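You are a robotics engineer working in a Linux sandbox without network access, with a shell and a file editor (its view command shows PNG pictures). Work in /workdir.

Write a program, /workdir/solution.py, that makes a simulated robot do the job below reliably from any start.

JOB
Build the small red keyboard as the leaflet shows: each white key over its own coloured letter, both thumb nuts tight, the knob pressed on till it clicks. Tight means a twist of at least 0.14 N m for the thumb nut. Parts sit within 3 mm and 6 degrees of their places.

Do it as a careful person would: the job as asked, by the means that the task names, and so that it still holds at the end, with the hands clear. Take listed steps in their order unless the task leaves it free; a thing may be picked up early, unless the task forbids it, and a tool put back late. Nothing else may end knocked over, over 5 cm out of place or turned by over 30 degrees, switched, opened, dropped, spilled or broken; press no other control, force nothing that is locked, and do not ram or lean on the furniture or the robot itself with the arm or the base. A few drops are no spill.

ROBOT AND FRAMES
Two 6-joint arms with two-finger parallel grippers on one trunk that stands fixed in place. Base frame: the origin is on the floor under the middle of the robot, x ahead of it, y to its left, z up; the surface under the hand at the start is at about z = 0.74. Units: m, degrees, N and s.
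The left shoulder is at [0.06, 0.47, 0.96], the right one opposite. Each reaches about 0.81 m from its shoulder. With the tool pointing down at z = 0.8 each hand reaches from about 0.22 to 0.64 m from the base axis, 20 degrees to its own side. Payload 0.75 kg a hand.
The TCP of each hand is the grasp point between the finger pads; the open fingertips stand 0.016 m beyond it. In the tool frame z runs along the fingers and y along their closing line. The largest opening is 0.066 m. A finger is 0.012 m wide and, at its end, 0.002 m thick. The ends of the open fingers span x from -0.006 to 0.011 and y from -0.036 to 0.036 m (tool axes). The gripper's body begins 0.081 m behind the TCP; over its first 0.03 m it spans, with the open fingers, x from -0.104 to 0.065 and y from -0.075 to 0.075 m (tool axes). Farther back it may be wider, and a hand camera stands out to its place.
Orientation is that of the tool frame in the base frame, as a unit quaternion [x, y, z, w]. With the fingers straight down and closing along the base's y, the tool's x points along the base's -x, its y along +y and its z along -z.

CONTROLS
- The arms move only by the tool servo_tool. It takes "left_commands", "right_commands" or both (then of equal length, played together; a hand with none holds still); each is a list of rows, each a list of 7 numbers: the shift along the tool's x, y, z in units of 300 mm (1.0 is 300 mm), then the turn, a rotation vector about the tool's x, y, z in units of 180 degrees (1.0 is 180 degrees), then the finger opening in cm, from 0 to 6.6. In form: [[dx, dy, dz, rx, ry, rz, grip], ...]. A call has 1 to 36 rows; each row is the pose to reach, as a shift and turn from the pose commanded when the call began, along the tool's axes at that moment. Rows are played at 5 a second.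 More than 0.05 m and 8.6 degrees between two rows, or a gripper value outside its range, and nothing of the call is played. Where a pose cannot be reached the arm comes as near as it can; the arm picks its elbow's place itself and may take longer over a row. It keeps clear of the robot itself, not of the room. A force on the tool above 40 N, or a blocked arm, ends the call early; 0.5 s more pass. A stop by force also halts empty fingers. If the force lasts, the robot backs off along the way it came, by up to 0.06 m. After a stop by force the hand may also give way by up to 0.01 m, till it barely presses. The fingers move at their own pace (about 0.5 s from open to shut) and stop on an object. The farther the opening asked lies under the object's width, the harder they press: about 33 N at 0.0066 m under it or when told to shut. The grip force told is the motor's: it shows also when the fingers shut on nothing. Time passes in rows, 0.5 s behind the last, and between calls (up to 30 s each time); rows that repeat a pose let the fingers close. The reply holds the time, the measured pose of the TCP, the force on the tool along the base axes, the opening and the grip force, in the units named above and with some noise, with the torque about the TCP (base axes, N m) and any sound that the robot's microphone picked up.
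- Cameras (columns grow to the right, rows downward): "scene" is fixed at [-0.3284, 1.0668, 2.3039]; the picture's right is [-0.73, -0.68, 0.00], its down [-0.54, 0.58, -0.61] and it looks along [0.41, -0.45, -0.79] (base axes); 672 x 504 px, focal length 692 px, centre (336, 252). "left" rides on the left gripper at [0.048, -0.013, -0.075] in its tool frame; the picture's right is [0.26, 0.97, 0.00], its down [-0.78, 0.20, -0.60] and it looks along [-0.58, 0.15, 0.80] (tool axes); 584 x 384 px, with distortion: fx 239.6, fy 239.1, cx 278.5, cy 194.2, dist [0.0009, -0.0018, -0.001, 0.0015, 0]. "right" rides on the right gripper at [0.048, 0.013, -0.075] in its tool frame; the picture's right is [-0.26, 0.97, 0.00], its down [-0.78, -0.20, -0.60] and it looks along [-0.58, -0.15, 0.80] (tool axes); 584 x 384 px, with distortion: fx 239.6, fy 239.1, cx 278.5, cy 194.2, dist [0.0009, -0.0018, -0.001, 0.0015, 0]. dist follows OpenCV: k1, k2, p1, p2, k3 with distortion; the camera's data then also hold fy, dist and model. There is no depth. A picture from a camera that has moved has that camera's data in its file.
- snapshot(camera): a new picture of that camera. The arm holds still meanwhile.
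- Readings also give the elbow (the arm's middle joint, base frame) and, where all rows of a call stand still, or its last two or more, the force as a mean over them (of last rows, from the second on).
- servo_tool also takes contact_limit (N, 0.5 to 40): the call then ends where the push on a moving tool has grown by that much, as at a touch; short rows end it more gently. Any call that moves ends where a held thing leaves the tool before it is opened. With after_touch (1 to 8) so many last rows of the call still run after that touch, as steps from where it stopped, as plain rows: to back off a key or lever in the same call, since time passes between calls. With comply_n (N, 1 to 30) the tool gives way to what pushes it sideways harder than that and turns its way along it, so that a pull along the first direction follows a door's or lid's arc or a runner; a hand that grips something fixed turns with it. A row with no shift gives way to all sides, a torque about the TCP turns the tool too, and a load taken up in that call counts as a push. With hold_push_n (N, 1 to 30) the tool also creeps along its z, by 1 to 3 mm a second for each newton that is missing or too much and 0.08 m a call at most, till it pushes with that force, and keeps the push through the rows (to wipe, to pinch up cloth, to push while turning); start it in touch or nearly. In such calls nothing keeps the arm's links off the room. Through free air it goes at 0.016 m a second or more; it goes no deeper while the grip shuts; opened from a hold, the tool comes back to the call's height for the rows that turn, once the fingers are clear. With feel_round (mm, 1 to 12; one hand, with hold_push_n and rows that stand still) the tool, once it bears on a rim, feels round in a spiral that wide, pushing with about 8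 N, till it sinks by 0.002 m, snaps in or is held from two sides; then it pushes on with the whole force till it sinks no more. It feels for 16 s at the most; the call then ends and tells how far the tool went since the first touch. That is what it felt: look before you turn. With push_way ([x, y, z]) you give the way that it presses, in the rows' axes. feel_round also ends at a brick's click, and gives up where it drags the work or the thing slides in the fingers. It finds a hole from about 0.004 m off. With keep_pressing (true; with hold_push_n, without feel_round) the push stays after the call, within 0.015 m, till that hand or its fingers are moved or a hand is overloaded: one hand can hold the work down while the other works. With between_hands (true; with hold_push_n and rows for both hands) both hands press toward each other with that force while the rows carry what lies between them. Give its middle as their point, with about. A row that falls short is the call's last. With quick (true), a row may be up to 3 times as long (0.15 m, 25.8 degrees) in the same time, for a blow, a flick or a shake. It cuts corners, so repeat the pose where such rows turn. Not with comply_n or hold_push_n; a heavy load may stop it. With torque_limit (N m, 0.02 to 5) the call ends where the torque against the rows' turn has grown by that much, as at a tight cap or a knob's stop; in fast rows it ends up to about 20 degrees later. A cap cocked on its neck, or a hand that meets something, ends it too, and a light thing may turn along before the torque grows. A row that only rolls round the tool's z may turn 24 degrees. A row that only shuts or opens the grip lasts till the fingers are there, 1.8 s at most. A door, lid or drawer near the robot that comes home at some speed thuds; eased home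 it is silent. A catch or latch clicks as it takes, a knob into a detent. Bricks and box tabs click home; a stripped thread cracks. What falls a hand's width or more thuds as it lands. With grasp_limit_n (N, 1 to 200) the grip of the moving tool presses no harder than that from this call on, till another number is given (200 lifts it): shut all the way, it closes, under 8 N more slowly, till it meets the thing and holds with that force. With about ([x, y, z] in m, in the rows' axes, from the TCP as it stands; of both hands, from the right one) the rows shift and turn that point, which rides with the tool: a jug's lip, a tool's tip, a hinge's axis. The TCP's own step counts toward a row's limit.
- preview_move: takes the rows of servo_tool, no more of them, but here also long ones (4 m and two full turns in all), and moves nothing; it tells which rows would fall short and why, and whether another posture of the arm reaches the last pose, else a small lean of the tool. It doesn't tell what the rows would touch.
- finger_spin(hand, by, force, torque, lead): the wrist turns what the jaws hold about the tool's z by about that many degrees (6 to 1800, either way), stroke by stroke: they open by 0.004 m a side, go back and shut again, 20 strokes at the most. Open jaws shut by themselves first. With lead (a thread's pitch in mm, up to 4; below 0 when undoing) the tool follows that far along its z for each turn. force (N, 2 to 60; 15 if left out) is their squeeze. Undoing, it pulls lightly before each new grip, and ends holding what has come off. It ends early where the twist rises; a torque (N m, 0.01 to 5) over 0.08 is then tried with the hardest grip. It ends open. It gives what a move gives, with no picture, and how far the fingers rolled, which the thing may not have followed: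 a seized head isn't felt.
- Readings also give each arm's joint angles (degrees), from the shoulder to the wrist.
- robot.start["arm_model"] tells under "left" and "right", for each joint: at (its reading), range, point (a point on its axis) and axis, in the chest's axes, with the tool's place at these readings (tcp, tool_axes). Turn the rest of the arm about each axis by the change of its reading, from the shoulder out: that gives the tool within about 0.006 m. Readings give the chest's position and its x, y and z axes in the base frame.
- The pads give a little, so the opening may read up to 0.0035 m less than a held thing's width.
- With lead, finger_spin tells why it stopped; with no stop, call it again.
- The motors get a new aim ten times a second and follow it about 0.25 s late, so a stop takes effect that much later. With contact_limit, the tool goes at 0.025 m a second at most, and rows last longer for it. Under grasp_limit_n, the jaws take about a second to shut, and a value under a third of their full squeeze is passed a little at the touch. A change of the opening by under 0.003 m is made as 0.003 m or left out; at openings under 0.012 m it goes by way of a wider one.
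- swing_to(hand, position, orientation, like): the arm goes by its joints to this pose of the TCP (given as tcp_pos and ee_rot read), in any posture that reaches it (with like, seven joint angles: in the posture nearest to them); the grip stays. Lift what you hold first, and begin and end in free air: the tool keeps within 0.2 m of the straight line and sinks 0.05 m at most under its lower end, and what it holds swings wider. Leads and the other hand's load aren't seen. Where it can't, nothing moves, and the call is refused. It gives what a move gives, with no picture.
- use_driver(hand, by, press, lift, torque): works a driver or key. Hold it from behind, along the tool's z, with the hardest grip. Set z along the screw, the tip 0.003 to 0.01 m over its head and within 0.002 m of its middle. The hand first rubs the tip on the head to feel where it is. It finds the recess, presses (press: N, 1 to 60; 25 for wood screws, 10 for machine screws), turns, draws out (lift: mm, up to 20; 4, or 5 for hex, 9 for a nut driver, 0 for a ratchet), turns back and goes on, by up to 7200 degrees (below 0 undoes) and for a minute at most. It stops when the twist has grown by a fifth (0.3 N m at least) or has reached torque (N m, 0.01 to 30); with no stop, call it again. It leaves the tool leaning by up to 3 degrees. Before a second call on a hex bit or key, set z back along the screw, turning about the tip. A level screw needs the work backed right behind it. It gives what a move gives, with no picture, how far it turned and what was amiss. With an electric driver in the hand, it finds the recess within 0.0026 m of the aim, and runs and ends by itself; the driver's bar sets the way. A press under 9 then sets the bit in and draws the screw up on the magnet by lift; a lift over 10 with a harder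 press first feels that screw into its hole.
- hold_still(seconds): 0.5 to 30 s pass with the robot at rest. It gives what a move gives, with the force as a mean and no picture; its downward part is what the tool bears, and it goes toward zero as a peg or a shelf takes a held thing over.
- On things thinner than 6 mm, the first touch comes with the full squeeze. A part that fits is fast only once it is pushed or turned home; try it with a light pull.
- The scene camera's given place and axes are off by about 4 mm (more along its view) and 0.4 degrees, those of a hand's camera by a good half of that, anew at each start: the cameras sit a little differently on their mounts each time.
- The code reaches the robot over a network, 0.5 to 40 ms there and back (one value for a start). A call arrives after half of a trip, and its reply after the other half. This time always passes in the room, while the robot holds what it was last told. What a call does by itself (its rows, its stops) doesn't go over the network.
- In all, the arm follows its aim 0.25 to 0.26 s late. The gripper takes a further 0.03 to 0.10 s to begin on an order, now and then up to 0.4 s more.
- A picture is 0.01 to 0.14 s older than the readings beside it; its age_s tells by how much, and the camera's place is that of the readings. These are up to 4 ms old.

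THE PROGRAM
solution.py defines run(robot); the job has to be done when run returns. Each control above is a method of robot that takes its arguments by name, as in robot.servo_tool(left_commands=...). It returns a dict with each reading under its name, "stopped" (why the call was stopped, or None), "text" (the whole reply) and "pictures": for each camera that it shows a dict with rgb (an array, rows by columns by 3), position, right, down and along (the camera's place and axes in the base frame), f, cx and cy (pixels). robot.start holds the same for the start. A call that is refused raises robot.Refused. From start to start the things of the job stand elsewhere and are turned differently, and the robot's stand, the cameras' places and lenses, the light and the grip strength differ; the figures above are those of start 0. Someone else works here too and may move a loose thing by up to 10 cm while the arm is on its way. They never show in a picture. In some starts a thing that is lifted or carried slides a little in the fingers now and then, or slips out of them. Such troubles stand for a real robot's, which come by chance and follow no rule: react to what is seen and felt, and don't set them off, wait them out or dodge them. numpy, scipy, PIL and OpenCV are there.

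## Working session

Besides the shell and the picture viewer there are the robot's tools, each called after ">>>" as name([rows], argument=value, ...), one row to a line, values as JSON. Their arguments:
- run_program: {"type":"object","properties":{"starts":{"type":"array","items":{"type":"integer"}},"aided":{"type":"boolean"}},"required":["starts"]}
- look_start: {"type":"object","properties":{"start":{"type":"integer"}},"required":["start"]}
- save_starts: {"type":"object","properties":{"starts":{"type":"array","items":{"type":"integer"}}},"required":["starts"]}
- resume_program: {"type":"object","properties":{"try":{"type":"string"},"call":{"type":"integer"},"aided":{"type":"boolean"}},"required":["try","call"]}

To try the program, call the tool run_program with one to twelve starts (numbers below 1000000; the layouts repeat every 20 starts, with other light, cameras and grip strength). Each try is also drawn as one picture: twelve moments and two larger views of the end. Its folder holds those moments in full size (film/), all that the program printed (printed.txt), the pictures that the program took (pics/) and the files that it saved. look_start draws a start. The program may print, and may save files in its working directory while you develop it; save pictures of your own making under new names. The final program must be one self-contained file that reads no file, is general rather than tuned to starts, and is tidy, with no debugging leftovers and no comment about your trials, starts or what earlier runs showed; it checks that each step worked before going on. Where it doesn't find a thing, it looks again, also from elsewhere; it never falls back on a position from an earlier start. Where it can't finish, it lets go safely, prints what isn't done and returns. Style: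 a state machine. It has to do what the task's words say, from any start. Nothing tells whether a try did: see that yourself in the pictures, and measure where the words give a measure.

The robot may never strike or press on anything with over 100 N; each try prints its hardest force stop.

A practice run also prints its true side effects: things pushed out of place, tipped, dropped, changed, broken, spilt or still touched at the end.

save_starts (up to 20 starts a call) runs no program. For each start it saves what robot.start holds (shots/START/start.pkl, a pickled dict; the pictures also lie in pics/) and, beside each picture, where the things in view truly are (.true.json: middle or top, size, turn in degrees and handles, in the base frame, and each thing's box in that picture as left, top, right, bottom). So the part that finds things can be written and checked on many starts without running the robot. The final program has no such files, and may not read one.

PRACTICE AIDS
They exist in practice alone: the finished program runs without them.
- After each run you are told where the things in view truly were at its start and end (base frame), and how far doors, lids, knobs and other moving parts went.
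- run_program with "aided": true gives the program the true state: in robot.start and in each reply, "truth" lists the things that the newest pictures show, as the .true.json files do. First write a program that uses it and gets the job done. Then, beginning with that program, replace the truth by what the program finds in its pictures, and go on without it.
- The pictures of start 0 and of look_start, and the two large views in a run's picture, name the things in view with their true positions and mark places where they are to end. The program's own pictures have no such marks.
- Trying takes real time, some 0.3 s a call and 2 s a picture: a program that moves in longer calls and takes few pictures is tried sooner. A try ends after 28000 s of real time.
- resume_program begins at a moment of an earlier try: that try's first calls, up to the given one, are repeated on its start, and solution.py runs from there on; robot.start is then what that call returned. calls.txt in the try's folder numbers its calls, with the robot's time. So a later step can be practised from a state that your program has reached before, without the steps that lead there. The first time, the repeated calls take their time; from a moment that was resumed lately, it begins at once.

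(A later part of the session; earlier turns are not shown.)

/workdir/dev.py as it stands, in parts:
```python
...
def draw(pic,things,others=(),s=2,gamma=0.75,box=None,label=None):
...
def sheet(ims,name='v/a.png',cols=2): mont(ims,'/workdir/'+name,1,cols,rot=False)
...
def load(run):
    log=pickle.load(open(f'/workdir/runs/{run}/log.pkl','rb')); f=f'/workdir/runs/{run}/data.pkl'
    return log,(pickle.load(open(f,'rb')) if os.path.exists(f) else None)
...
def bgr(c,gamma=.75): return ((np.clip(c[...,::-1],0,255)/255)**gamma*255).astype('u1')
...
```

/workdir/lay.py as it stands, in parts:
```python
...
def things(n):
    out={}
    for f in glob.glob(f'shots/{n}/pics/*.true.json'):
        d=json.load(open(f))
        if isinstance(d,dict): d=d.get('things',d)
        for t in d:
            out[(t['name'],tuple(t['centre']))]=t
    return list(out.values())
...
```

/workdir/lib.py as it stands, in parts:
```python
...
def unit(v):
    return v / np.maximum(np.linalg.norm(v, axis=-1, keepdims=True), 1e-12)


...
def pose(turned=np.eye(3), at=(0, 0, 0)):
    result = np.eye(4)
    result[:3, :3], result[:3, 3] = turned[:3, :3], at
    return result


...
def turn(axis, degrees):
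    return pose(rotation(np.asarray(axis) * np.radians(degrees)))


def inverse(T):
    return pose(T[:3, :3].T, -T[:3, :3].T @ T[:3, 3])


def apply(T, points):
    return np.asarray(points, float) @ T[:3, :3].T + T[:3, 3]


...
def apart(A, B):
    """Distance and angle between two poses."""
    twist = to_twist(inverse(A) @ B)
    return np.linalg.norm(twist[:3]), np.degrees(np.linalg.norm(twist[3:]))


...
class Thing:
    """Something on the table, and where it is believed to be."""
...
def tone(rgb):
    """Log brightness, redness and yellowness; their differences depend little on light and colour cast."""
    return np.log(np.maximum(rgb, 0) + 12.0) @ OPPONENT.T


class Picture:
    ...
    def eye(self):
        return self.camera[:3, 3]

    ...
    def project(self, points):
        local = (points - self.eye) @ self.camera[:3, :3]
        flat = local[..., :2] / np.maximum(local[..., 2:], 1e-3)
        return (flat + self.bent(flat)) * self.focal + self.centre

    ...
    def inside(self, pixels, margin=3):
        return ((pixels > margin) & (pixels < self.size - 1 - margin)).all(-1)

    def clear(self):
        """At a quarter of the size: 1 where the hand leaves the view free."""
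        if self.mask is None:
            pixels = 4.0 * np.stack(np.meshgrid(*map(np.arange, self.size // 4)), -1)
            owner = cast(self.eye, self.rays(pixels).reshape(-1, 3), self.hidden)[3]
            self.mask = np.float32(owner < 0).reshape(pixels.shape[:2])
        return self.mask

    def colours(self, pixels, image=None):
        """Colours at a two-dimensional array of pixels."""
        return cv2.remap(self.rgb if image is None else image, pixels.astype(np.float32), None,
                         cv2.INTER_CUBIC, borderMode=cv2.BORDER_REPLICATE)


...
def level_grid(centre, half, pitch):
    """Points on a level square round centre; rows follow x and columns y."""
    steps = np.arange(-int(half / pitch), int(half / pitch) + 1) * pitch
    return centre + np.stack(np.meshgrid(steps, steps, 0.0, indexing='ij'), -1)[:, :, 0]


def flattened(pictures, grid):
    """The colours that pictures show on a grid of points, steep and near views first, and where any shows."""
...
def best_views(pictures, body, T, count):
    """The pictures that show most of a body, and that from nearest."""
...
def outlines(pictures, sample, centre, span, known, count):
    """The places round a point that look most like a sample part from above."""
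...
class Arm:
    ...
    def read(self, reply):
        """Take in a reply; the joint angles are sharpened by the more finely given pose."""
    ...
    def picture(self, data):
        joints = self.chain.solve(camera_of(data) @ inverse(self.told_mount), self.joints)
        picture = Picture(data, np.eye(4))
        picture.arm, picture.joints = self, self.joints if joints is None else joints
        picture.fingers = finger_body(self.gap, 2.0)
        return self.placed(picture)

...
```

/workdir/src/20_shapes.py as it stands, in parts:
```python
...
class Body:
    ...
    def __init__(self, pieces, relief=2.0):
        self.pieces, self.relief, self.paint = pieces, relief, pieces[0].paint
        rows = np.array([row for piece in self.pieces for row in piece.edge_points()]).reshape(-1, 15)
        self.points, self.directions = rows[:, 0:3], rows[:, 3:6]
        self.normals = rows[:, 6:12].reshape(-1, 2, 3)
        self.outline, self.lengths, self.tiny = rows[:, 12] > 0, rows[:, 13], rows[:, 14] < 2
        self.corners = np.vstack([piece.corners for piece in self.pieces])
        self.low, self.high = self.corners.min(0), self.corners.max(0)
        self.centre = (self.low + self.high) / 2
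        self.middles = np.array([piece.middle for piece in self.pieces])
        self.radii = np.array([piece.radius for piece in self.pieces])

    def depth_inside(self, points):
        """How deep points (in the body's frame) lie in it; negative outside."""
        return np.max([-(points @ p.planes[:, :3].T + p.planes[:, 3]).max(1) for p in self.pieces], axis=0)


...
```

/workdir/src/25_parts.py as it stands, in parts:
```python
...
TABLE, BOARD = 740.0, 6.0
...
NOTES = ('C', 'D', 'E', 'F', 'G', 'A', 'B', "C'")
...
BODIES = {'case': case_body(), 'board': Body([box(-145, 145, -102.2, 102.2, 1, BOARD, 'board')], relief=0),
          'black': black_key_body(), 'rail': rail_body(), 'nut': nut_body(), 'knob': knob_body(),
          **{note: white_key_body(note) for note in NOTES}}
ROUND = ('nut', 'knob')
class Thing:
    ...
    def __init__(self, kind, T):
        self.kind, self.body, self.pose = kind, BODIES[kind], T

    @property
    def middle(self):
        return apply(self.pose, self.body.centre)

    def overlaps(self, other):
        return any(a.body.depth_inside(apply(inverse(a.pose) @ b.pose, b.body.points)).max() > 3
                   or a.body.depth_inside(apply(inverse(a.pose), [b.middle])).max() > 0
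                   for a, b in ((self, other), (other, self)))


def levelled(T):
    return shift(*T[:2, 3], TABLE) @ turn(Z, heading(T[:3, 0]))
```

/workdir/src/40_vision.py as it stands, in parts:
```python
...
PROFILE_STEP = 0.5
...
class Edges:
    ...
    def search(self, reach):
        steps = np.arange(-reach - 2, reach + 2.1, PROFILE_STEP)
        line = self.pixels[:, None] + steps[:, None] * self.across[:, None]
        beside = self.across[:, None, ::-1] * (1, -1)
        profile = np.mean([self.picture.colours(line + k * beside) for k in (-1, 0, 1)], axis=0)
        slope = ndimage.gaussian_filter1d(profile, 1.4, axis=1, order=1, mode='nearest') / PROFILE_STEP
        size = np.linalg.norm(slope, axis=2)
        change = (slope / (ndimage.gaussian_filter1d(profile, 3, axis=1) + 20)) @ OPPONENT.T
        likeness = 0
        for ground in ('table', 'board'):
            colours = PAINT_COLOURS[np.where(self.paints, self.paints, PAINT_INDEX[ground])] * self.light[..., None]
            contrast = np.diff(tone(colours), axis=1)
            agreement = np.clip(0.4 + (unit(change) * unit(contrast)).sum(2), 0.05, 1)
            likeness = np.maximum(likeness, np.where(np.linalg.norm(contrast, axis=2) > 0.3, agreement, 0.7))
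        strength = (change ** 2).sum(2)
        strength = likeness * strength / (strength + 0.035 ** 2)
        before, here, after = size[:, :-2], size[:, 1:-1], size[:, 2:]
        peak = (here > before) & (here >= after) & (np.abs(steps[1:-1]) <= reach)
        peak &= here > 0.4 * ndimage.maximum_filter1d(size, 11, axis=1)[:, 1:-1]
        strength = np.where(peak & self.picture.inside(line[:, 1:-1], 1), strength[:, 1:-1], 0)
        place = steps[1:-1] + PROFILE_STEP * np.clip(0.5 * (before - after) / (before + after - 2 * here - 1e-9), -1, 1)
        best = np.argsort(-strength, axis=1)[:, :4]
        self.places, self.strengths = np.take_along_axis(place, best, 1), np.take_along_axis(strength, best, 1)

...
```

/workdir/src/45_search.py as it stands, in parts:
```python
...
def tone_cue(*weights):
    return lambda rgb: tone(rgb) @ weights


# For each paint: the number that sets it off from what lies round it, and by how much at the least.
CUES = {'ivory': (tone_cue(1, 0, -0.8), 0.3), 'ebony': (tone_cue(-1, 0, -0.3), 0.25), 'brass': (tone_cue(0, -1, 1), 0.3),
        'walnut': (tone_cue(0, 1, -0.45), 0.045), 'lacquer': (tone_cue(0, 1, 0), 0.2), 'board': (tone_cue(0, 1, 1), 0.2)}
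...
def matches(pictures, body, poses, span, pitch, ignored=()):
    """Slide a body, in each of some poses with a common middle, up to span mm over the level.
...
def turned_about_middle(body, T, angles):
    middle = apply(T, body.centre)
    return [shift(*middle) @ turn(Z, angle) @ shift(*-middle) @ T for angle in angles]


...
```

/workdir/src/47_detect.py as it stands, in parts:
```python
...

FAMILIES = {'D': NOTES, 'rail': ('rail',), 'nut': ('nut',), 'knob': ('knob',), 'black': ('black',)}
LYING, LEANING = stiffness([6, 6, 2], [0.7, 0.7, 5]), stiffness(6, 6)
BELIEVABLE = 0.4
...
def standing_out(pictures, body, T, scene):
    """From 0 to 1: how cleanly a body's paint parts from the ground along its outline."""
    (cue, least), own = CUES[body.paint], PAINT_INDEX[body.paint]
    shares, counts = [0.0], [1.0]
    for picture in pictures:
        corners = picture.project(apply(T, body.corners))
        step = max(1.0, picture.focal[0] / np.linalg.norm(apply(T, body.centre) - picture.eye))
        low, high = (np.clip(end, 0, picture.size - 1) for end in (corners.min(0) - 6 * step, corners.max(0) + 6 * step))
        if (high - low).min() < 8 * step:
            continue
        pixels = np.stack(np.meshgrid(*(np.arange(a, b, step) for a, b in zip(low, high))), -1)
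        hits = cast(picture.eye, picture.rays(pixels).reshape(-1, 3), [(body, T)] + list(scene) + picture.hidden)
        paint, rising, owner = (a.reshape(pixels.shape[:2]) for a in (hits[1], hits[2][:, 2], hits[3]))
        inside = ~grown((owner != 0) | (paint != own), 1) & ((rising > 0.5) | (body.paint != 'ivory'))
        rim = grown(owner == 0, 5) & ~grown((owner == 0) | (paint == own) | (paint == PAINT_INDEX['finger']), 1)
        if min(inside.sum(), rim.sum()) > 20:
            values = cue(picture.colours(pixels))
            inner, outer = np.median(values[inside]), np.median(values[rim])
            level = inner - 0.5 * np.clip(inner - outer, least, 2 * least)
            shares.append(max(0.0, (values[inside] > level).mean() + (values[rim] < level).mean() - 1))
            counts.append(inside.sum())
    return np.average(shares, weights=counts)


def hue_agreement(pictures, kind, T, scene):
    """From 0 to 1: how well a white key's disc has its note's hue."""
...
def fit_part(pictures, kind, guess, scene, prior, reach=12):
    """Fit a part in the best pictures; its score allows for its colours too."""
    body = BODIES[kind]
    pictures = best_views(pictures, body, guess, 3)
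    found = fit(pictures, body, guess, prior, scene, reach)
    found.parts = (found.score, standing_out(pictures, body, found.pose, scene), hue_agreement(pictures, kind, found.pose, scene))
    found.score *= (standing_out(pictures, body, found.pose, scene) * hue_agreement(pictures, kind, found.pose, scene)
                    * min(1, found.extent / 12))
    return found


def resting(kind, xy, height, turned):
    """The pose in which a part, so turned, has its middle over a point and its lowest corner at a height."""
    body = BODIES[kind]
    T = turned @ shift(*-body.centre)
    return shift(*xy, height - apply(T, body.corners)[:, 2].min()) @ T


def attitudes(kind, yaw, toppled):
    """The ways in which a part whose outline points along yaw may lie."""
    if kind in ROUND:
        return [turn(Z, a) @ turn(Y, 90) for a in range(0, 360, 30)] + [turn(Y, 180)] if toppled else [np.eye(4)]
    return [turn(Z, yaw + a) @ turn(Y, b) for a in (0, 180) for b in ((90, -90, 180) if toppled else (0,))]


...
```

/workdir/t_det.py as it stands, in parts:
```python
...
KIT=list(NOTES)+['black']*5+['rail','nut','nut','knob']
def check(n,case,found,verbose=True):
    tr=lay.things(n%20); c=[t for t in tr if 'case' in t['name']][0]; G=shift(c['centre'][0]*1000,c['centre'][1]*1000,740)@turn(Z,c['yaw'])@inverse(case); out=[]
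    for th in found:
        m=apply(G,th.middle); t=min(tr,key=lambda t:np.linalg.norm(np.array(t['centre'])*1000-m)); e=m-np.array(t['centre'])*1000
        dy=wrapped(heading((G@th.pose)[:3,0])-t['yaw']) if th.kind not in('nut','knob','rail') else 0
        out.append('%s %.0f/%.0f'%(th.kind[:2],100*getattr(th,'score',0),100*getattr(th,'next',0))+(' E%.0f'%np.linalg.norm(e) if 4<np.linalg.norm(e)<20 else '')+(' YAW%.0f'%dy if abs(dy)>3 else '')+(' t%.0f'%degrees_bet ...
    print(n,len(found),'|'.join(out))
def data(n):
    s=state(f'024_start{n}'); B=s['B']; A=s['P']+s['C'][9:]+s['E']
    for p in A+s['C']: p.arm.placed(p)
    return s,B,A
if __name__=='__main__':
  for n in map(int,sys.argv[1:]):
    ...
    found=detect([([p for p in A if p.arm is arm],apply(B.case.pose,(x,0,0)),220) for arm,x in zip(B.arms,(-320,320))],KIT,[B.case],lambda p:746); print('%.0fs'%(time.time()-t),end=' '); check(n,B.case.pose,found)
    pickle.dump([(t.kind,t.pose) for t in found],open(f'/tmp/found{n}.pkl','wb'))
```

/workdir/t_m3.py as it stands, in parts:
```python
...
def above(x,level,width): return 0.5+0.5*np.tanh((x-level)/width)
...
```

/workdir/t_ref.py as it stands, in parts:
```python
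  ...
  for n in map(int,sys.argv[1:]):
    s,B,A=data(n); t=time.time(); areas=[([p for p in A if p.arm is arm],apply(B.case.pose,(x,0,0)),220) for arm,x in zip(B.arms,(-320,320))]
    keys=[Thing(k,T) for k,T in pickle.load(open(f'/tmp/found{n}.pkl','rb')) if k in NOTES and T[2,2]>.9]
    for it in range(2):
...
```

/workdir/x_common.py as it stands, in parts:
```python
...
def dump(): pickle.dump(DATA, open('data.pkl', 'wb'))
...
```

```bash
cd /workdir; export OMP_NUM_THREADS=1 OPENBLAS_NUM_THREADS=1; (python t_ref.py 8 9 10 11 13 > /dev/null & sleep 1; python t_ref.py 14 15 16 17 >/dev/null; wait)
python - <<'E'
s=open('src/40_vision.py').read()
s=s.replace('''        size = np.linalg.norm(slope, axis=2)
        change = (slope / (''','''        size = np.linalg.norm(slope, axis=2)
        sharp = slope - 0.8 * ndimage.gaussian_filter1d(profile, 5, axis=1, order=1, mode='nearest') / PROFILE_STEP
        change = (sharp / (''')
s=s.replace("steps = np.arange(-reach - 2, reach + 2.1, PROFILE_STEP)","steps = np.arange(-reach - 4, reach + 4.1, PROFILE_STEP)")
open('src/40_vision.py','w').write(s)
s=open('t_det.py').read()
s=s.replace("    s,B,A=data(n); t=time.time()\n","    B,A,_=pickle.load(open(f'/tmp/ref{n}.pkl','rb')); t=time.time()\n")
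open('t_det.py','w').write(s)
E
(python t_det.py 8 9 10 11 12 13 > /tmp/a.txt 2>&1 & sleep 1; python t_det.py 14 15 16 17 18 19 > /tmp/b.txt 2>&1; wait); cat /tmp/a.txt /tmp/b.txt
```

```text
     False black rest [0.45 0.7  0.64 1.   0.52]
37s 8 17 E 85/51|D 83/59|A 82/55|B 78/28|C' 78/42 t14|C 75/37|G 74/48|ra 73/0|nu 83/0|nu 72/0|kn 73/0|bl 66/45|bl 62/46|bl 55/43|bl 52/36|bl 50/41|F 52/0 E13 YAW134 t88
     False black rest [0.43 0.62 0.7  1.   0.59]
39s 9 15 E 85/48|D 82/49|C' 80/35|B 79/26|F 78/32 t7|C 76/43|G 76/52 E5|ra 78/0|nu 65/0|kn 69/0|bl 61/45 E4|bl 60/50|bl 53/45 t14|bl 53/40 t5|bl 47/39
     False rail rest [0.45 0.68 0.66 1.   0.48]
33s 10 17 E 83/47|F 82/34|D 81/50|B 79/30|C' 79/41|G 76/47|C 72/42|ra 78/0|nu 69/0|nu 63/0|kn 63/0|bl 60/46|bl 58/41|bl 56/53 YAW180|bl 55/52|bl 44/36|A 46/0 E10 YAW178 t179
     False rail rest [0.47 0.69 0.69 1.   0.44]
33s 11 17 F 84/27 t5|D 84/52|B 82/30|E 82/57|C' 80/41|A 80/53|G 76/53|C 74/41|ra 78/0|nu 73/0|nu 72/0|kn 69/0|bl 70/62|bl 65/52 t8|bl 62/43 t5|bl 62/39|bl 40/38 YAW-179 t6
     False D rest [0.44 0.6  0.8  0.91 0.58]
     False black rest [0.46 0.69 0.66 1.   0.54]
38s 12 16 F 84/35|E 83/55|C' 82/45|D 81/52|A 79/54|G 76/50|C 73/44|ra 77/0|nu 70/0|nu 59/0|kn 70/0|bl 61/42|bl 58/39|bl 54/45|bl 51/38|bl 47/47 YAW90
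31s 13 16 D 83/48|C' 81/45|F 80/30 E4|A 80/52|E 79/46|C 78/42|G 75/50|ra 77/0|nu 71/0|nu 56/0|kn 55/0|bl 63/42|bl 62/45|bl 58/43|bl 49/33|bl 41/34
37s 14 16 B 84/29|F 84/40|C' 83/43|E 83/49|A 82/53|D 82/55|C 78/44 t6|G 73/55|ra 76/0|nu 78/0|nu 67/0|kn 74/0|bl 68/54|bl 64/45|bl 54/44|bl 57/50 YAW-48 t160
31s 15 17 E 85/56|F 83/42|B 82/31|D 82/53 t5|C' 81/35|A 80/55|G 78/56|C 73/44|ra 78/0|nu 81/0|nu 64/0|kn 75/0|bl 70/58|bl 66/46 t4|bl 52/44|bl 51/30|bl 49/48
     False black rest [0.42 0.65 0.65 1.   0.59]
34s 16 17 D 83/50|F 82/28 E4 t8|A 81/54|E 79/50|B 74/31|C 73/49|G 69/47 E4 t6|ra 73/0 E4|nu 70/0|nu 46/0|kn 69/0|bl 64/51|bl 61/38|bl 58/39|bl 56/39|bl 51/38 E5|C' 49/0 t179
38s 17 17 E 81/47|D 80/52|F 79/29 E5|C' 79/35|A 77/49|B 76/33|C 69/44|G 50/49 YAW-87|ra 74/0|nu 80/0|nu 77/0 E5|kn 63/0|bl 63/39|bl 62/46|bl 57/37 t6|bl 51/39|bl 47/46 YAW-28 t169
43s 18 15 E 83/52|D 79/49|C' 78/45|B 76/36|F 76/40|A 75/51|C 70/37|G 68/46|ra 63/0|nu 76/0|kn 66/0 t14|bl 67/55|bl 62/49 t5|bl 59/53|bl 56/42
35s 19 16 E 85/55|F 84/40|D 83/49|A 81/54|G 79/52|C 72/40|C' 72/35|ra 78/0|nu 76/0|nu 68/0|kn 67/0|bl 63/48|bl 63/44 t9|bl 61/50|bl 47/42|bl 42/31
```

```bash
cd /workdir; cat > t_rough.py <<'E'
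from t_det import *
ims=[]
for a in sys.argv[1:]:
    n,sd=int(a[:-1]),a[-1]=='r'; B,A,_=pickle.load(open(f'/tmp/ref{n}.pkl','rb')); P=[p for p in A if p.arm is B.arms[sd]]
    c=np.r_[apply(B.case.pose,(320 if sd else -320,0,0))[:2],766]; g=level_grid(c,230,.72); im=np.ascontiguousarray(bgr(flattened(P,g)[0]))
    F=[Thing(k,T) for k,T in pickle.load(open(f'/tmp/found{n}.pkl','rb')) if k!='black']
    for kind,k,known,col in (('D',6,[B.case],(0,0,255)),('black',5,[B.case]+F,(255,0,0))):
        for th in outlines(P,kind,c,220,known,k):
            q=lambda p:np.int32(((apply(th.pose,p)-g[0,0])/.72)[:,1::-1])
            for pc in th.body.pieces[:2]: cv2.polylines(im,[q(pc.upper)],True,col,1)
            cv2.putText(im,'%.0f'%(100*th.likeness),tuple(map(int,q([th.body.centre])[0])),0,.6,col,2)
    ims.append(im)
sheet(ims,cols=3)
E
python t_rough.py 9r 12l 14r 18r 16r 17r
```

```text
(no output)
```

View /workdir/v/a.png

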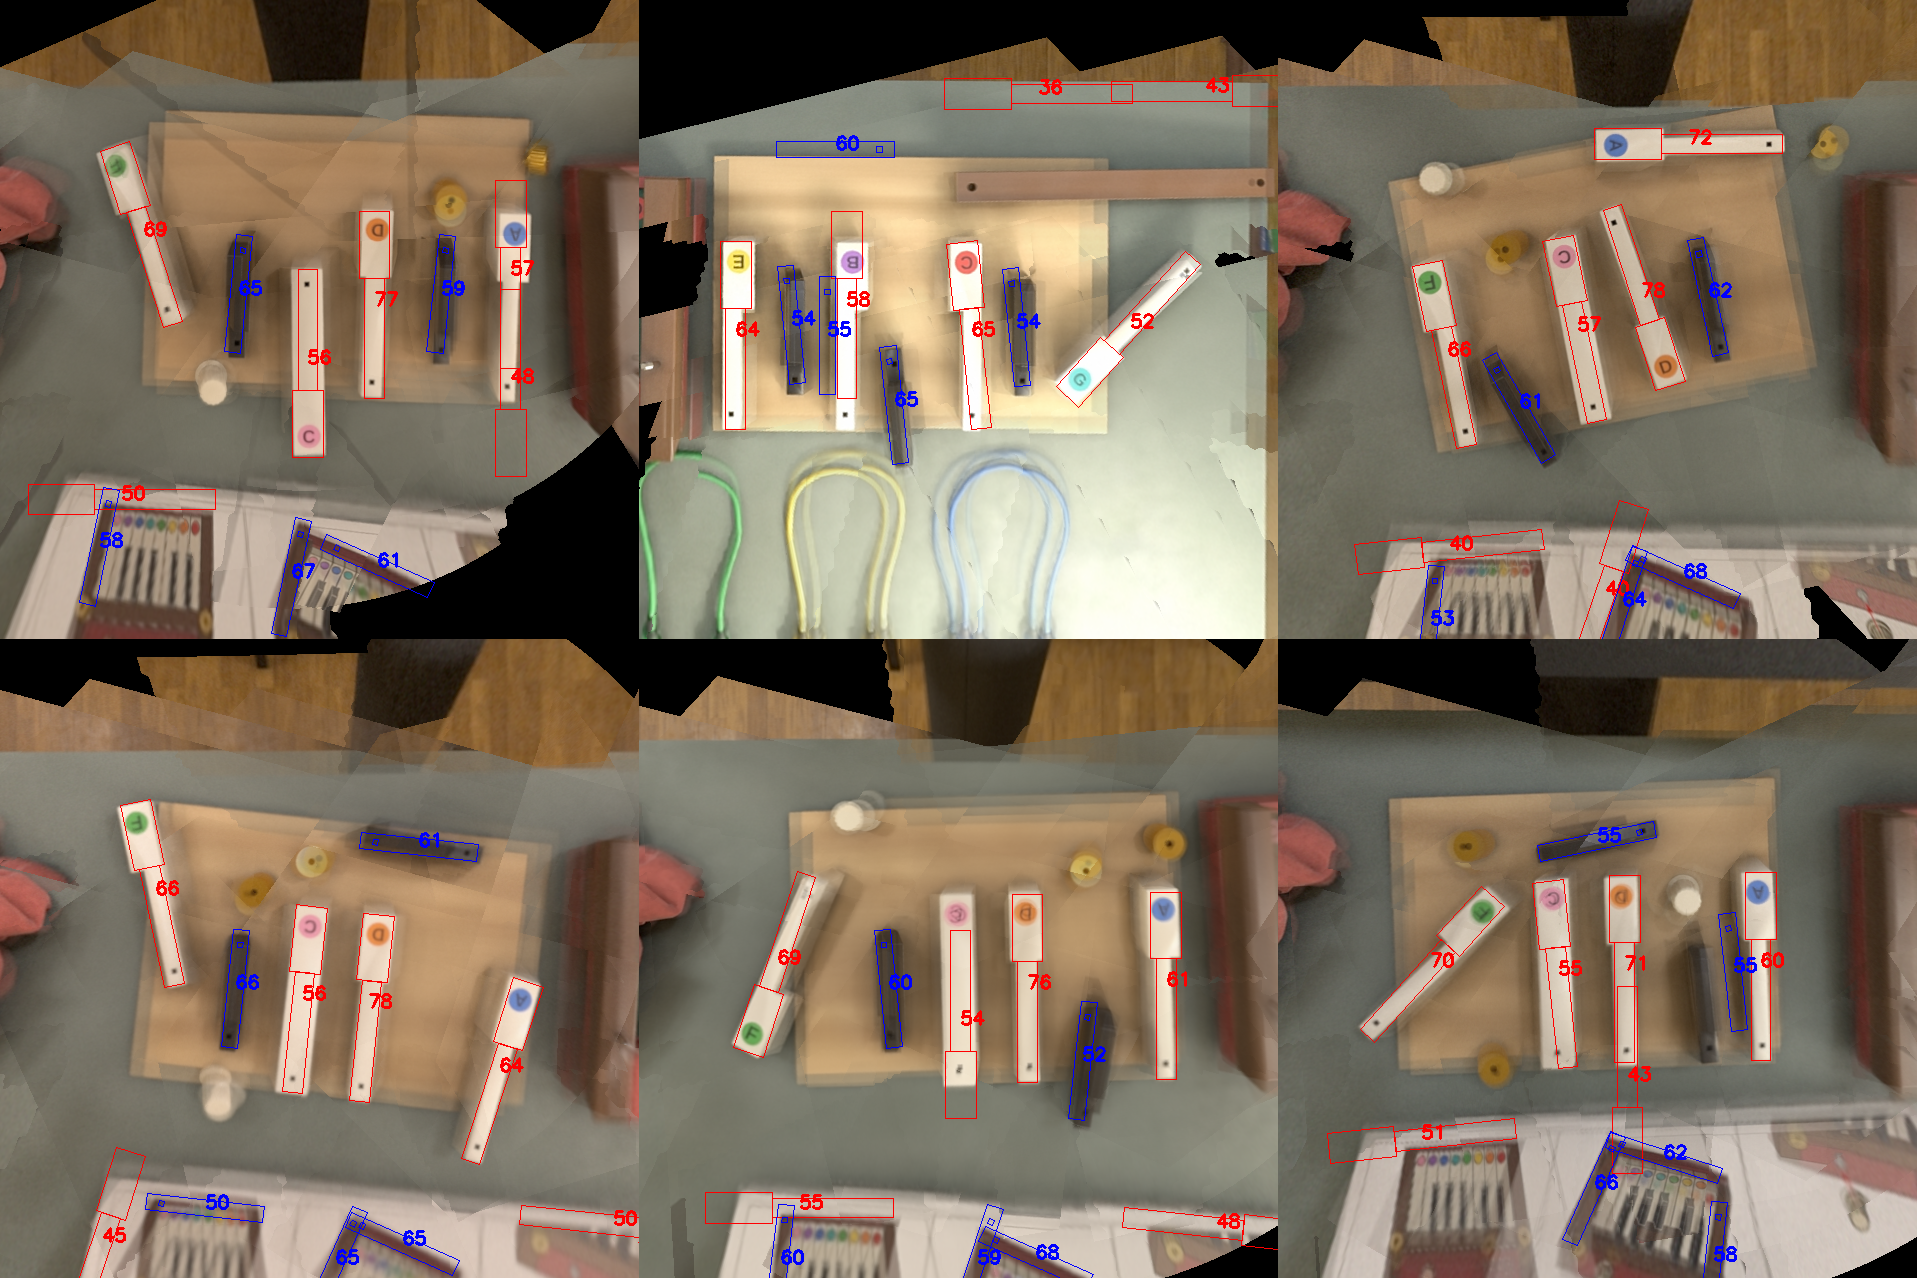

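```bash
cd /workdir; python - <<'E'
s=open('src/47_detect.py').read()
a=s.index('def attitudes')
s=s[:a]+'''def outlines(pictures, kind, attitude, centre, span, known, count):
    """The places round a point that look most like a part, lying in some attitude, from above."""
    upright_round = kind in ROUND and abs(attitude[2, 2]) > 0.9
    angles = range(0, 360, 360 if upright_round else 20 if kind in ROUND else 5)
    poses = [resting(kind, centre[:2], TABLE + BOARD, turn(Z, angle) @ attitude) for angle in angles]
    found = []
    for likeness, T in matches(pictures, BODIES[kind], poses, span, 2, scene_of(known)):
        rough = Thing(kind, T)
        if len(found) < count and likeness > 0.3 and not any(map(rough.overlaps, known + found)):
            found.append(rough)
    return found


def readings(pictures, rough, scene, ground):
    """The fits of a part near a rough pose; a black key's ends are easily mistaken."""
    for T in turned_about_middle(rough.body, rough.pose, (0, 180) if rough.kind == 'black' else (0,)):
        T = resting(rough.kind, rough.middle[:2], ground(rough.middle), pose(T))
        if hue_agreement(pictures, rough.kind, T, scene) > 0.4:
            level = fit_part(pictures, rough.kind, T, scene, LYING)
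            leaning = fit_part(pictures, rough.kind, level.pose, scene, LEANING) if level.score > 0.2 else level
            yield leaning if leaning.score > level.score + 0.04 else level


def detect(areas, wanted, known, ground, attitudes):
    """Search areas (pictures, centre, span) for some kinds of parts beside the known things."""
    found = []
    for paint in ('ivory', 'walnut', 'brass', 'ebony'):
        kinds, options = [kind for kind in wanted if BODIES[kind].paint == paint], []
        for kind, attitude, (pictures, centre, span) in product(dict.fromkeys(kinds), attitudes, areas):
            count = 4 + 2 * kinds.count(kind)
            for rough in outlines(pictures, kind, attitude, centre, span, known + found, count):
                options += [(option, kind) for option in readings(pictures, rough, scene_of(known + found), ground)]
        for option, kind in sorted(options, key=lambda option: -option[0].score):
            thing = Thing(kind, option.pose)
            if option.score > BELIEVABLE and kind in kinds and not any(map(thing.overlaps, known + found)):
                kinds.remove(kind)
                found.append(thing)
        OPTIONS.extend(options)
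    return found
OPTIONS = []


'''
s=s.replace("FAMILIES = {'D': NOTES, 'rail': ('rail',), 'nut': ('nut',), 'knob': ('knob',), 'black': ('black',)}\n","UPRIGHT, TOPPLED = [np.eye(4)], [turn(Y, 90), turn(Y, -90), turn(Y, 180)]\n")
s=s.replace('''            shares.append(max''','''            INNER.append((inside.sum(), *(np.median(tone(picture.colours(pixels))[inside], 0) - picture.arm.ref), *(np.median(tone(picture.colours(pixels))[rim], 0) - picture.arm.ref)))
            shares.append(max''')
s=s.replace("    found.parts = (found.score, standing_out(pictures, body, found.pose, scene), hue_agreement(pictures, kind, found.pose, scene))\n","    INNER[:] = [(1e-3,) + (0,) * 6]; found.parts = (found.score, standing_out(pictures, body, found.pose, scene), hue_agreement(pictures, kind, found.pose, scene), found.extent, *np.average(INNER, 0, np.array(INNER)[:, 0])[1:])\n")
s+="INNER = []\n"
open('src/47_detect.py','w').write(s)
s=open('src/25_parts.py').read()
a=s.index('    def overlaps'); b=s.index('def levelled')
s=s[:a]+'''    def overlaps(self, other):
        return any(a.body.depth_inside(apply(inverse(a.pose) @ b.pose, b.body.core)).max() > 0
                   for a, b in ((self, other), (other, self)))


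def scene_of(things):
    return [(thing.body, thing.pose) for thing in things]


'''+s[b:]
open('src/25_parts.py','w').write(s)
s=open('src/20_shapes.py').read()
s=s.replace("        self.middles =","        self.core = self.points + 3 * np.sign(self.centre - self.points)\n        self.middles =")
open('src/20_shapes.py','w').write(s)
s=open('src/45_search.py').read()
s=s.replace("'ebony': (tone_cue(-1, 0, -0.3), 0.25)","'ebony': (tone_cue(-1, -1, -0.8), 0.4)")
open('src/45_search.py','w').write(s)
s=open('t_det.py').read()
a=s.index("if __name__")
s=s[:a]+'''def refs(B,A):
    for arm,x in zip(B.arms,(-310,310)):
        c,s=flattened([p for p in A if p.arm is arm],level_grid(np.r_[apply(B.case.pose,(x,0,0))[:2],746],90,4)); t=tone(c[s]); arm.ref=np.median(t[t[:,2]>np.median(t[:,2])],0)
if __name__=='__main__':
  for n in map(int,sys.argv[1:]):
    B,A,_=pickle.load(open(f'/tmp/ref{n}.pkl','rb')); t=time.time(); refs(B,A); OPTIONS.clear()
    areas=[([p for p in A if p.arm is arm],apply(B.case.pose,(x,0,0)),220) for arm,x in zip(B.arms,(-320,320))]
    found=detect(areas,KIT,[B.case],lambda p:746,UPRIGHT); rest=list(KIT)
    for th in found: rest.remove(th.kind)
    found+=detect(areas,rest,[B.case]+found,lambda p:746,TOPPLED)
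    for th in found:
        option=[o for o,k in OPTIONS if o.pose is th.pose][0]; th.score=option.score
        th.next=max([o.score for o,k in OPTIONS if (k!=th.kind or k=='black' and apart(o.pose,th.pose)[1]>90) and np.linalg.norm(o.pose[:3,3]-th.pose[:3,3])<30],default=0)
    print('%.0fs'%(time.time()-t),end=' '); check(n,B.case.pose,found)
    pickle.dump([(t.kind,t.pose) for t in found],open(f'/tmp/found{n}.pkl','wb')); pickle.dump([(k,o.pose,o.score,o.parts) for o,k in OPTIONS],open(f'/tmp/opt{n}.pkl','wb'))
'''
open('t_det.py','w').write(s)
E
export OMP_NUM_THREADS=1 OPENBLAS_NUM_THREADS=1; (python t_det.py 8 9 10 11 12 13 > /tmp/a.txt 2>&1 & sleep 1; python t_det.py 14 15 16 17 18 19 > /tmp/b.txt 2>&1; wait); cat /tmp/a.txt /tmp/b.txt
```

```text
Traceback (most recent call last):
  File "/workdir/t_det.py", line 23, in <module>
    found=detect(areas,KIT,[B.case],lambda p:746,UPRIGHT); rest=list(KIT)
  File "/workdir/lib.py", line 682, in detect
    for rough in outlines(pictures, kind, attitude, centre, span, known + found, count):
                 ~~~~~~~~^^^^^^^^^^^^^^^^^^^^^^^^^^^^^^^^^^^^^^^^^^^^^^^^^^^^^^^^^^^^^^
  File "/workdir/lib.py", line 660, in outlines
    if len(found) < count and likeness > 0.3 and not any(map(rough.overlaps, known + found)):
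                                                     ~~~^^^^^^^^^^^^^^^^^^^^^^^^^^^^^^^^^^^^
  File "/workdir/lib.py", line 283, in overlaps
    return any(a.body.depth_inside(apply(inverse(a.pose) @ b.pose, b.body.core)).max() > 0
  File "/workdir/lib.py", line 283, in <genexpr>
    return any(a.body.depth_inside(apply(inverse(a.pose) @ b.pose, b.body.core)).max() > 0
                                                                   ^^^^^^^^^^^
AttributeError: 'Body' object has no attribute 'core'
Traceback (most recent call last):
  File "/workdir/t_det.py", line 23, in <module>
    found=detect(areas,KIT,[B.case],lambda p:746,UPRIGHT); rest=list(KIT)
  File "/workdir/lib.py", line 682, in detect
    for rough in outlines(pictures, kind, attitude, centre, span, known + found, count):
                 ~~~~~~~~^^^^^^^^^^^^^^^^^^^^^^^^^^^^^^^^^^^^^^^^^^^^^^^^^^^^^^^^^^^^^^
  File "/workdir/lib.py", line 660, in outlines
    if len(found) < count and likeness > 0.3 and not any(map(rough.overlaps, known + found)):
                                                     ~~~^^^^^^^^^^^^^^^^^^^^^^^^^^^^^^^^^^^^
  File "/workdir/lib.py", line 283, in overlaps
    return any(a.body.depth_inside(apply(inverse(a.pose) @ b.pose, b.body.core)).max() > 0
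  File "/workdir/lib.py", line 283, in <genexpr>
    return any(a.body.depth_inside(apply(inverse(a.pose) @ b.pose, b.body.core)).max() > 0
                                                                   ^^^^^^^^^^^
AttributeError: 'Body' object has no attribute 'core'
```

```bash
cd /workdir; python - <<'E'
s=open('src/25_parts.py').read()
s=s.replace('''        self.kind, self.body, self.pose = kind, BODIES[kind], T
''','''        self.kind, self.pose = kind, T

    @property
    def body(self):
        return BODIES[self.kind]
''')
open('src/25_parts.py','w').write(s)
s=open('src/20_shapes.py').read()
s=s.replace("        self.core = self.points + 3 * np.sign(self.centre - self.points)\n","        self.core = self.points - 3.5 * unit(self.normals.sum(1))\n")
open('src/20_shapes.py','w').write(s)
E
export OMP_NUM_THREADS=1 OPENBLAS_NUM_THREADS=1; (python t_det.py 8 9 10 11 12 13 > /tmp/a.txt 2>&1 & sleep 1; python t_det.py 14 15 16 17 18 19 > /tmp/b.txt 2>&1; wait); cat /tmp/a.txt /tmp/b.txt | tail -40
```

```text
48s 8 17 E 85/51|D 83/55|A 82/55|C' 78/42 t14|B 77/0|C 75/37|G 74/49|kn 73/0|ra 73/0|nu 83/0|nu 72/0|bl 67/52|bl 67/60 YAW82|bl 67/50|bl 61/45 t6|bl 56/38|F 67/9 E5 YAW175 t89
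39s 9 16 E 85/48|A 82/54|D 82/49|C' 80/35|B 80/26|F 78/32 t7|C 77/43|G 76/52 E5|kn 69/0|ra 78/0|nu 65/0|bl 65/55|bl 62/46 E4|bl 56/45|bl 56/39 t5|bl 49/31
36s 10 17 E 83/47|F 82/34|D 81/50|B 79/55|C' 79/42|G 76/47|A 73/49|C 72/42|kn 63/0|ra 78/0|nu 69/0|nu 63/0|bl 64/53|bl 63/47|bl 59/41|bl 49/41|bl 47/47
35s 11 17 F 84/27 t5|D 84/52|B 82/30|E 82/56|C' 80/41|A 80/53|G 76/53|C 74/45|kn 69/0|ra 78/0|nu 73/0|nu 72/0|bl 78/62|bl 67/45 t8|bl 60/42 t5|bl 58/41|bl 53/49
40s 12 17 F 84/35|E 82/55|B 82/19|C' 82/45|D 81/52|A 79/54|G 76/50|C 73/44|kn 70/16|ra 77/0|nu 74/0|nu 59/0|bl 64/34|bl 59/49|bl 56/46|bl 52/39|bl 51/37 YAW180
40s 13 17 D 83/48|C' 81/45|F 80/30 E4|A 80/52|B 80/0|E 79/46|G 75/50|C 75/43|kn 55/0|ra 77/0|nu 71/0|nu 56/0|bl 65/45|bl 64/54|bl 63/48|bl 59/46|bl 41/26
42s 14 17 B 84/29|F 84/40|C' 83/43|E 83/49|A 82/53|D 82/55|kn 74/0|G 73/55|C 72/44|ra 76/0|nu 78/0|nu 67/0|bl 75/59|bl 69/48|bl 55/41|bl 49/39|bl 41/37 E8 YAW-180
37s 15 17 E 85/56|F 83/31|B 82/31|D 82/53 t5|C' 81/35|A 80/55|G 78/56|kn 75/0|C 74/44|ra 78/0|nu 81/0|nu 64/0|bl 74/60|bl 66/46 t4|bl 58/49|bl 57/49|bl 50/42
35s 16 17 D 83/50|F 82/43 E4 t8|C' 82/0|A 81/54|E 79/50|B 77/31|C 73/49|kn 69/0|G 69/47 E4 t6|ra 73/0 E4|nu 70/0|nu 46/0|bl 67/39|bl 67/44|bl 62/39|bl 59/42|bl 53/39 E5
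51s 17 17 E 81/47|D 80/52|F 79/29 E5|C' 79/35|A 77/49|B 75/33|G 69/44 E4|C 69/44|kn 63/0|ra 74/0|nu 80/22|nu 77/0 E5|bl 64/53|bl 62/41 t6|bl 62/43|bl 53/41|bl 56/54 YAW-128 t90
43s 18 16 E 83/52|D 79/49|C' 78/45|B 76/25|F 76/40|A 75/51|C 70/39|G 68/46|kn 66/0 t14|ra 63/0|nu 76/0|bl 68/55|bl 63/53|bl 62/47 t5|bl 58/44|bl 47/36
39s 19 17 E 85/55|F 84/40|D 83/49|A 81/54|B 80/19|G 79/52|C 72/40|C' 72/35|kn 67/0|ra 78/0|nu 76/0|nu 68/0|bl 65/53|bl 62/45 t9|bl 55/42|bl 55/49|bl 48/36
```

```bash
cd /workdir; cat > t_st.py <<'E'
from t_det import *
R={}
for n in range(8,20):
    B,A,_=pickle.load(open(f'/tmp/ref{n}.pkl','rb')); F=[Thing(k,T) for k,T in pickle.load(open(f'/tmp/found{n}.pkl','rb'))]
    for k,T,sc,parts in pickle.load(open(f'/tmp/opt{n}.pkl','rb')):
        th=Thing(k,T); p=th.body.paint if k!='knob' else k
        if any(np.allclose(T,f.pose) for f in F): R.setdefault((p,True),[]).append((sc,*parts))
        elif sc>.3 and not any(map(th.overlaps,F)): R.setdefault((p,False),[]).append((sc,*parts))
print('score edge out hue ext | inner | outer')
for k,v in sorted(R.items()):
    v=np.array(v); print(k,len(v)); print('   min',v.min(0)); print('   med',np.median(v,0)); print('   max',v.max(0))
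import itertools
t,f=np.array(R['ebony',True]),np.array(R['ebony',False])
for w in ((-1,-1,-.8),(-1,0,-.8),(-1,0,-1.5),(-1,1,-1.5),(-1,-2,-.5)):
    print(w,'inner',np.percentile(t[:,5:8]@w,[0,5,50]),np.percentile(f[:,5:8]@w,[50,90,100]),'diff',np.percentile((t[:,5:8]-t[:,8:])@w,[0,5,50]),np.percentile((f[:,5:8]-f[:,8:])@w,[50,90,100]))
print(f[np.argsort(-f[:,0])[:10]]); print(t[np.argsort(t[:,0])[:6]])
E
python t_st.py
```

```text
score edge out hue ext | inner | outer
('brass', False) 8
   min [ 0.32  0.43  0.59  1.   75.08 -0.38 -0.04  0.33 -0.29 -0.16 -0.26]
   med [ 0.38  0.48  0.75  1.   82.35 -0.23  0.02  0.44 -0.2  -0.06 -0.11]
   max [ 0.4   0.67  0.82  1.   98.9  -0.03  0.06  0.53 -0.13  0.01 -0.01]
('brass', True) 22
   min [ 0.46  0.61  0.73  1.   66.89 -1.09 -0.09  0.23 -0.6  -0.17 -0.29]
   med [  0.71   0.74   0.98   1.   101.45  -0.28   0.06   0.6   -0.22  -0.01  -0.02]
   max [  0.83   0.84   1.     1.   116.67   0.3    0.11   0.8   -0.04   0.01   0.02]
('ebony', False) 35
   min [ 0.3   0.49  0.52  1.   62.63 -1.56 -0.19 -0.33 -0.61 -0.17 -0.31]
   med [  0.36   0.57   0.63   1.   194.9   -0.6   -0.13  -0.23  -0.21  -0.07  -0.14]
   max [  0.54   0.69   0.79   1.   390.05  -0.19   0.12   0.27   0.6    0.04  -0.02]
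('ebony', True) 60
   min [ 0.41  0.55  0.67  1.   32.02 -1.57 -0.13 -0.27 -0.84 -0.17 -0.28]
   med [  0.6    0.71   0.84   1.   232.59  -0.88  -0.06  -0.18  -0.24  -0.01  -0.02]
   max [  0.78   0.81   0.97   1.   359.26  -0.56   0.05   0.02   0.21   0.02   0.01]
('ivory', False) 3
   min [ 0.48  0.59  0.95  0.85 36.33 -0.14  0.04  0.08 -0.71 -0.12 -0.1 ]
   med [ 0.62  0.76  0.95  0.85 36.53 -0.14  0.04  0.08 -0.71 -0.11 -0.09]
   max [ 0.62  0.78  0.96  0.85 43.64 -0.12  0.04  0.08 -0.7  -0.11 -0.09]
('ivory', True) 96
   min [  0.67   0.69   0.91   0.85 249.82   0.42  -0.17  -0.36  -0.55  -0.17  -0.27]
   med [  0.8    0.81   1.     1.   334.56   0.6   -0.13  -0.27  -0.24  -0.01  -0.03]
   max [  0.85   0.85   1.     1.   457.87   0.82  -0.1   -0.23   0.27   0.01   0.01]
('knob', True) 12
   min [ 0.55  0.68  0.8   1.   87.33  0.46 -0.12 -0.23 -0.42 -0.15 -0.25]
   med [  0.69   0.75   0.92   1.   148.18   0.56  -0.11  -0.21  -0.08  -0.01  -0.02]
   max [  0.75   0.79   0.97   1.   169.79   0.77  -0.1   -0.18   0.07   0.    -0.  ]
('walnut', False) 9
   min [ 0.3   0.46  0.51  1.   80.24 -0.28  0.01 -0.01 -0.69 -0.16 -0.28]
   med [  0.34   0.62   0.58   1.   226.23  -0.14   0.03   0.05  -0.14  -0.14  -0.23]
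   max [  0.47   0.69   0.69   1.   307.39  -0.08   0.04   0.1   -0.07  -0.12  -0.12]
('walnut', True) 12
   min [  0.63   0.64   0.96   1.   395.06  -0.4    0.04  -0.07  -0.47  -0.17  -0.29]
   med [  0.77   0.78   0.99   1.   515.48  -0.26   0.07  -0.02  -0.27  -0.    -0.02]
   max [  0.78   0.8    1.     1.   656.9   -0.12   0.09   0.01  -0.08   0.02   0.03]
(-1, -1, -0.8) inner [0.75 0.85 1.07] [0.9  1.26 1.61] diff [0.23 0.61 0.8 ] [0.57 0.83 0.99]
(-1, 0, -0.8) inner [0.69 0.8  1.01] [0.78 1.19 1.58] diff [0.44 0.57 0.75] [0.51 0.9  0.97]
(-1, 0, -1.5) inner [0.8  0.9  1.13] [0.94 1.32 1.61] diff [0.24 0.65 0.86] [0.61 0.86 0.98]
(-1, 1, -1.5) inner [0.74 0.84 1.07] [0.81 1.25 1.58] diff [0.45 0.65 0.81] [0.53 0.91 1.01]
(-1, -2, -0.5) inner [0.76 0.85 1.08] [0.96 1.27 1.63] diff [0.11 0.62 0.81] [0.58 0.88 1.01]
[[  0.54   0.69   0.77   1.   248.21  -1.12  -0.04  -0.12  -0.36  -0.01  -0.03]
 [  0.51   0.69   0.74   1.   252.55  -1.01  -0.08  -0.22  -0.42  -0.03  -0.06]
 [  0.49   0.63   0.77   1.   172.9   -0.46   0.03  -0.13   0.6   -0.11  -0.28]
 [  0.48   0.65   0.74   1.    63.14  -1.36   0.12   0.23  -0.19  -0.16  -0.28]
 [  0.45   0.6    0.75   1.    62.63  -1.4    0.12   0.27  -0.19  -0.16  -0.28]
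 [  0.43   0.61   0.71   1.   267.44  -1.11  -0.03  -0.1   -0.36  -0.01  -0.03]
 [  0.4    0.51   0.79   1.   111.27  -0.63  -0.14  -0.25  -0.08  -0.03  -0.05]
 [  0.39   0.55   0.71   1.   188.71  -0.61   0.02  -0.14   0.5   -0.13  -0.31]
 [  0.39   0.59   0.66   1.   145.91  -0.35  -0.16  -0.27  -0.08  -0.01  -0.02]
 [  0.38   0.58   0.66   1.   149.31  -0.49  -0.07  -0.12   0.05  -0.12  -0.24]]
[[  0.41   0.62   0.67   1.   181.25  -0.88  -0.04  -0.09  -0.21  -0.01  -0.02]
 [  0.41   0.55   0.75   1.   218.36  -0.9   -0.03  -0.07  -0.1   -0.01  -0.04]
 [  0.47   0.63   0.74   1.   170.85  -0.79  -0.07  -0.21  -0.26   0.01   0.01]
 [  0.47   0.68   0.7    1.   210.45  -0.9   -0.1   -0.27  -0.17  -0.01  -0.04]
 [  0.48   0.6    0.79   1.   290.27  -1.02  -0.05  -0.13  -0.47  -0.02  -0.04]
 [  0.49   0.62   0.78   1.   230.26  -0.62  -0.07  -0.19  -0.04  -0.01  -0.02]]
```

```bash
cd /workdir; cat > t_v3.py <<'E'
from t_det import *
ims=[]
for a in sys.argv[1:]:
    n,i=map(int,a.split(':')); B,A,_=pickle.load(open(f'/tmp/ref{n}.pkl','rb')); F=[Thing(k,T) for k,T in pickle.load(open(f'/tmp/found{n}.pkl','rb'))]; th=F[i]; sc=scene_of([t for t in F+[B.case] if t is not th])
    side=B.arms[int(apply(inverse(B.case.pose),th.middle)[0]>0)]
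    for p in best_views([p for p in A if p.arm is side],th.body,th.pose,3):
        c=p.size-p.project(apply(th.pose,th.body.centre)); c=np.clip(c,75,p.size-75)
        ims.append(draw(p,[(th.body,th.pose)],sc,s=2.2,gamma=.6,box=(*(c-75),*(c+75)),label=a+' %d'%A.index(p)))
sheet(ims,cols=6)
E
python t_v3.py 13:16 14:16 17:16 10:16 18:15 19:16 16:11 18:10
```

```text
(no output)
```

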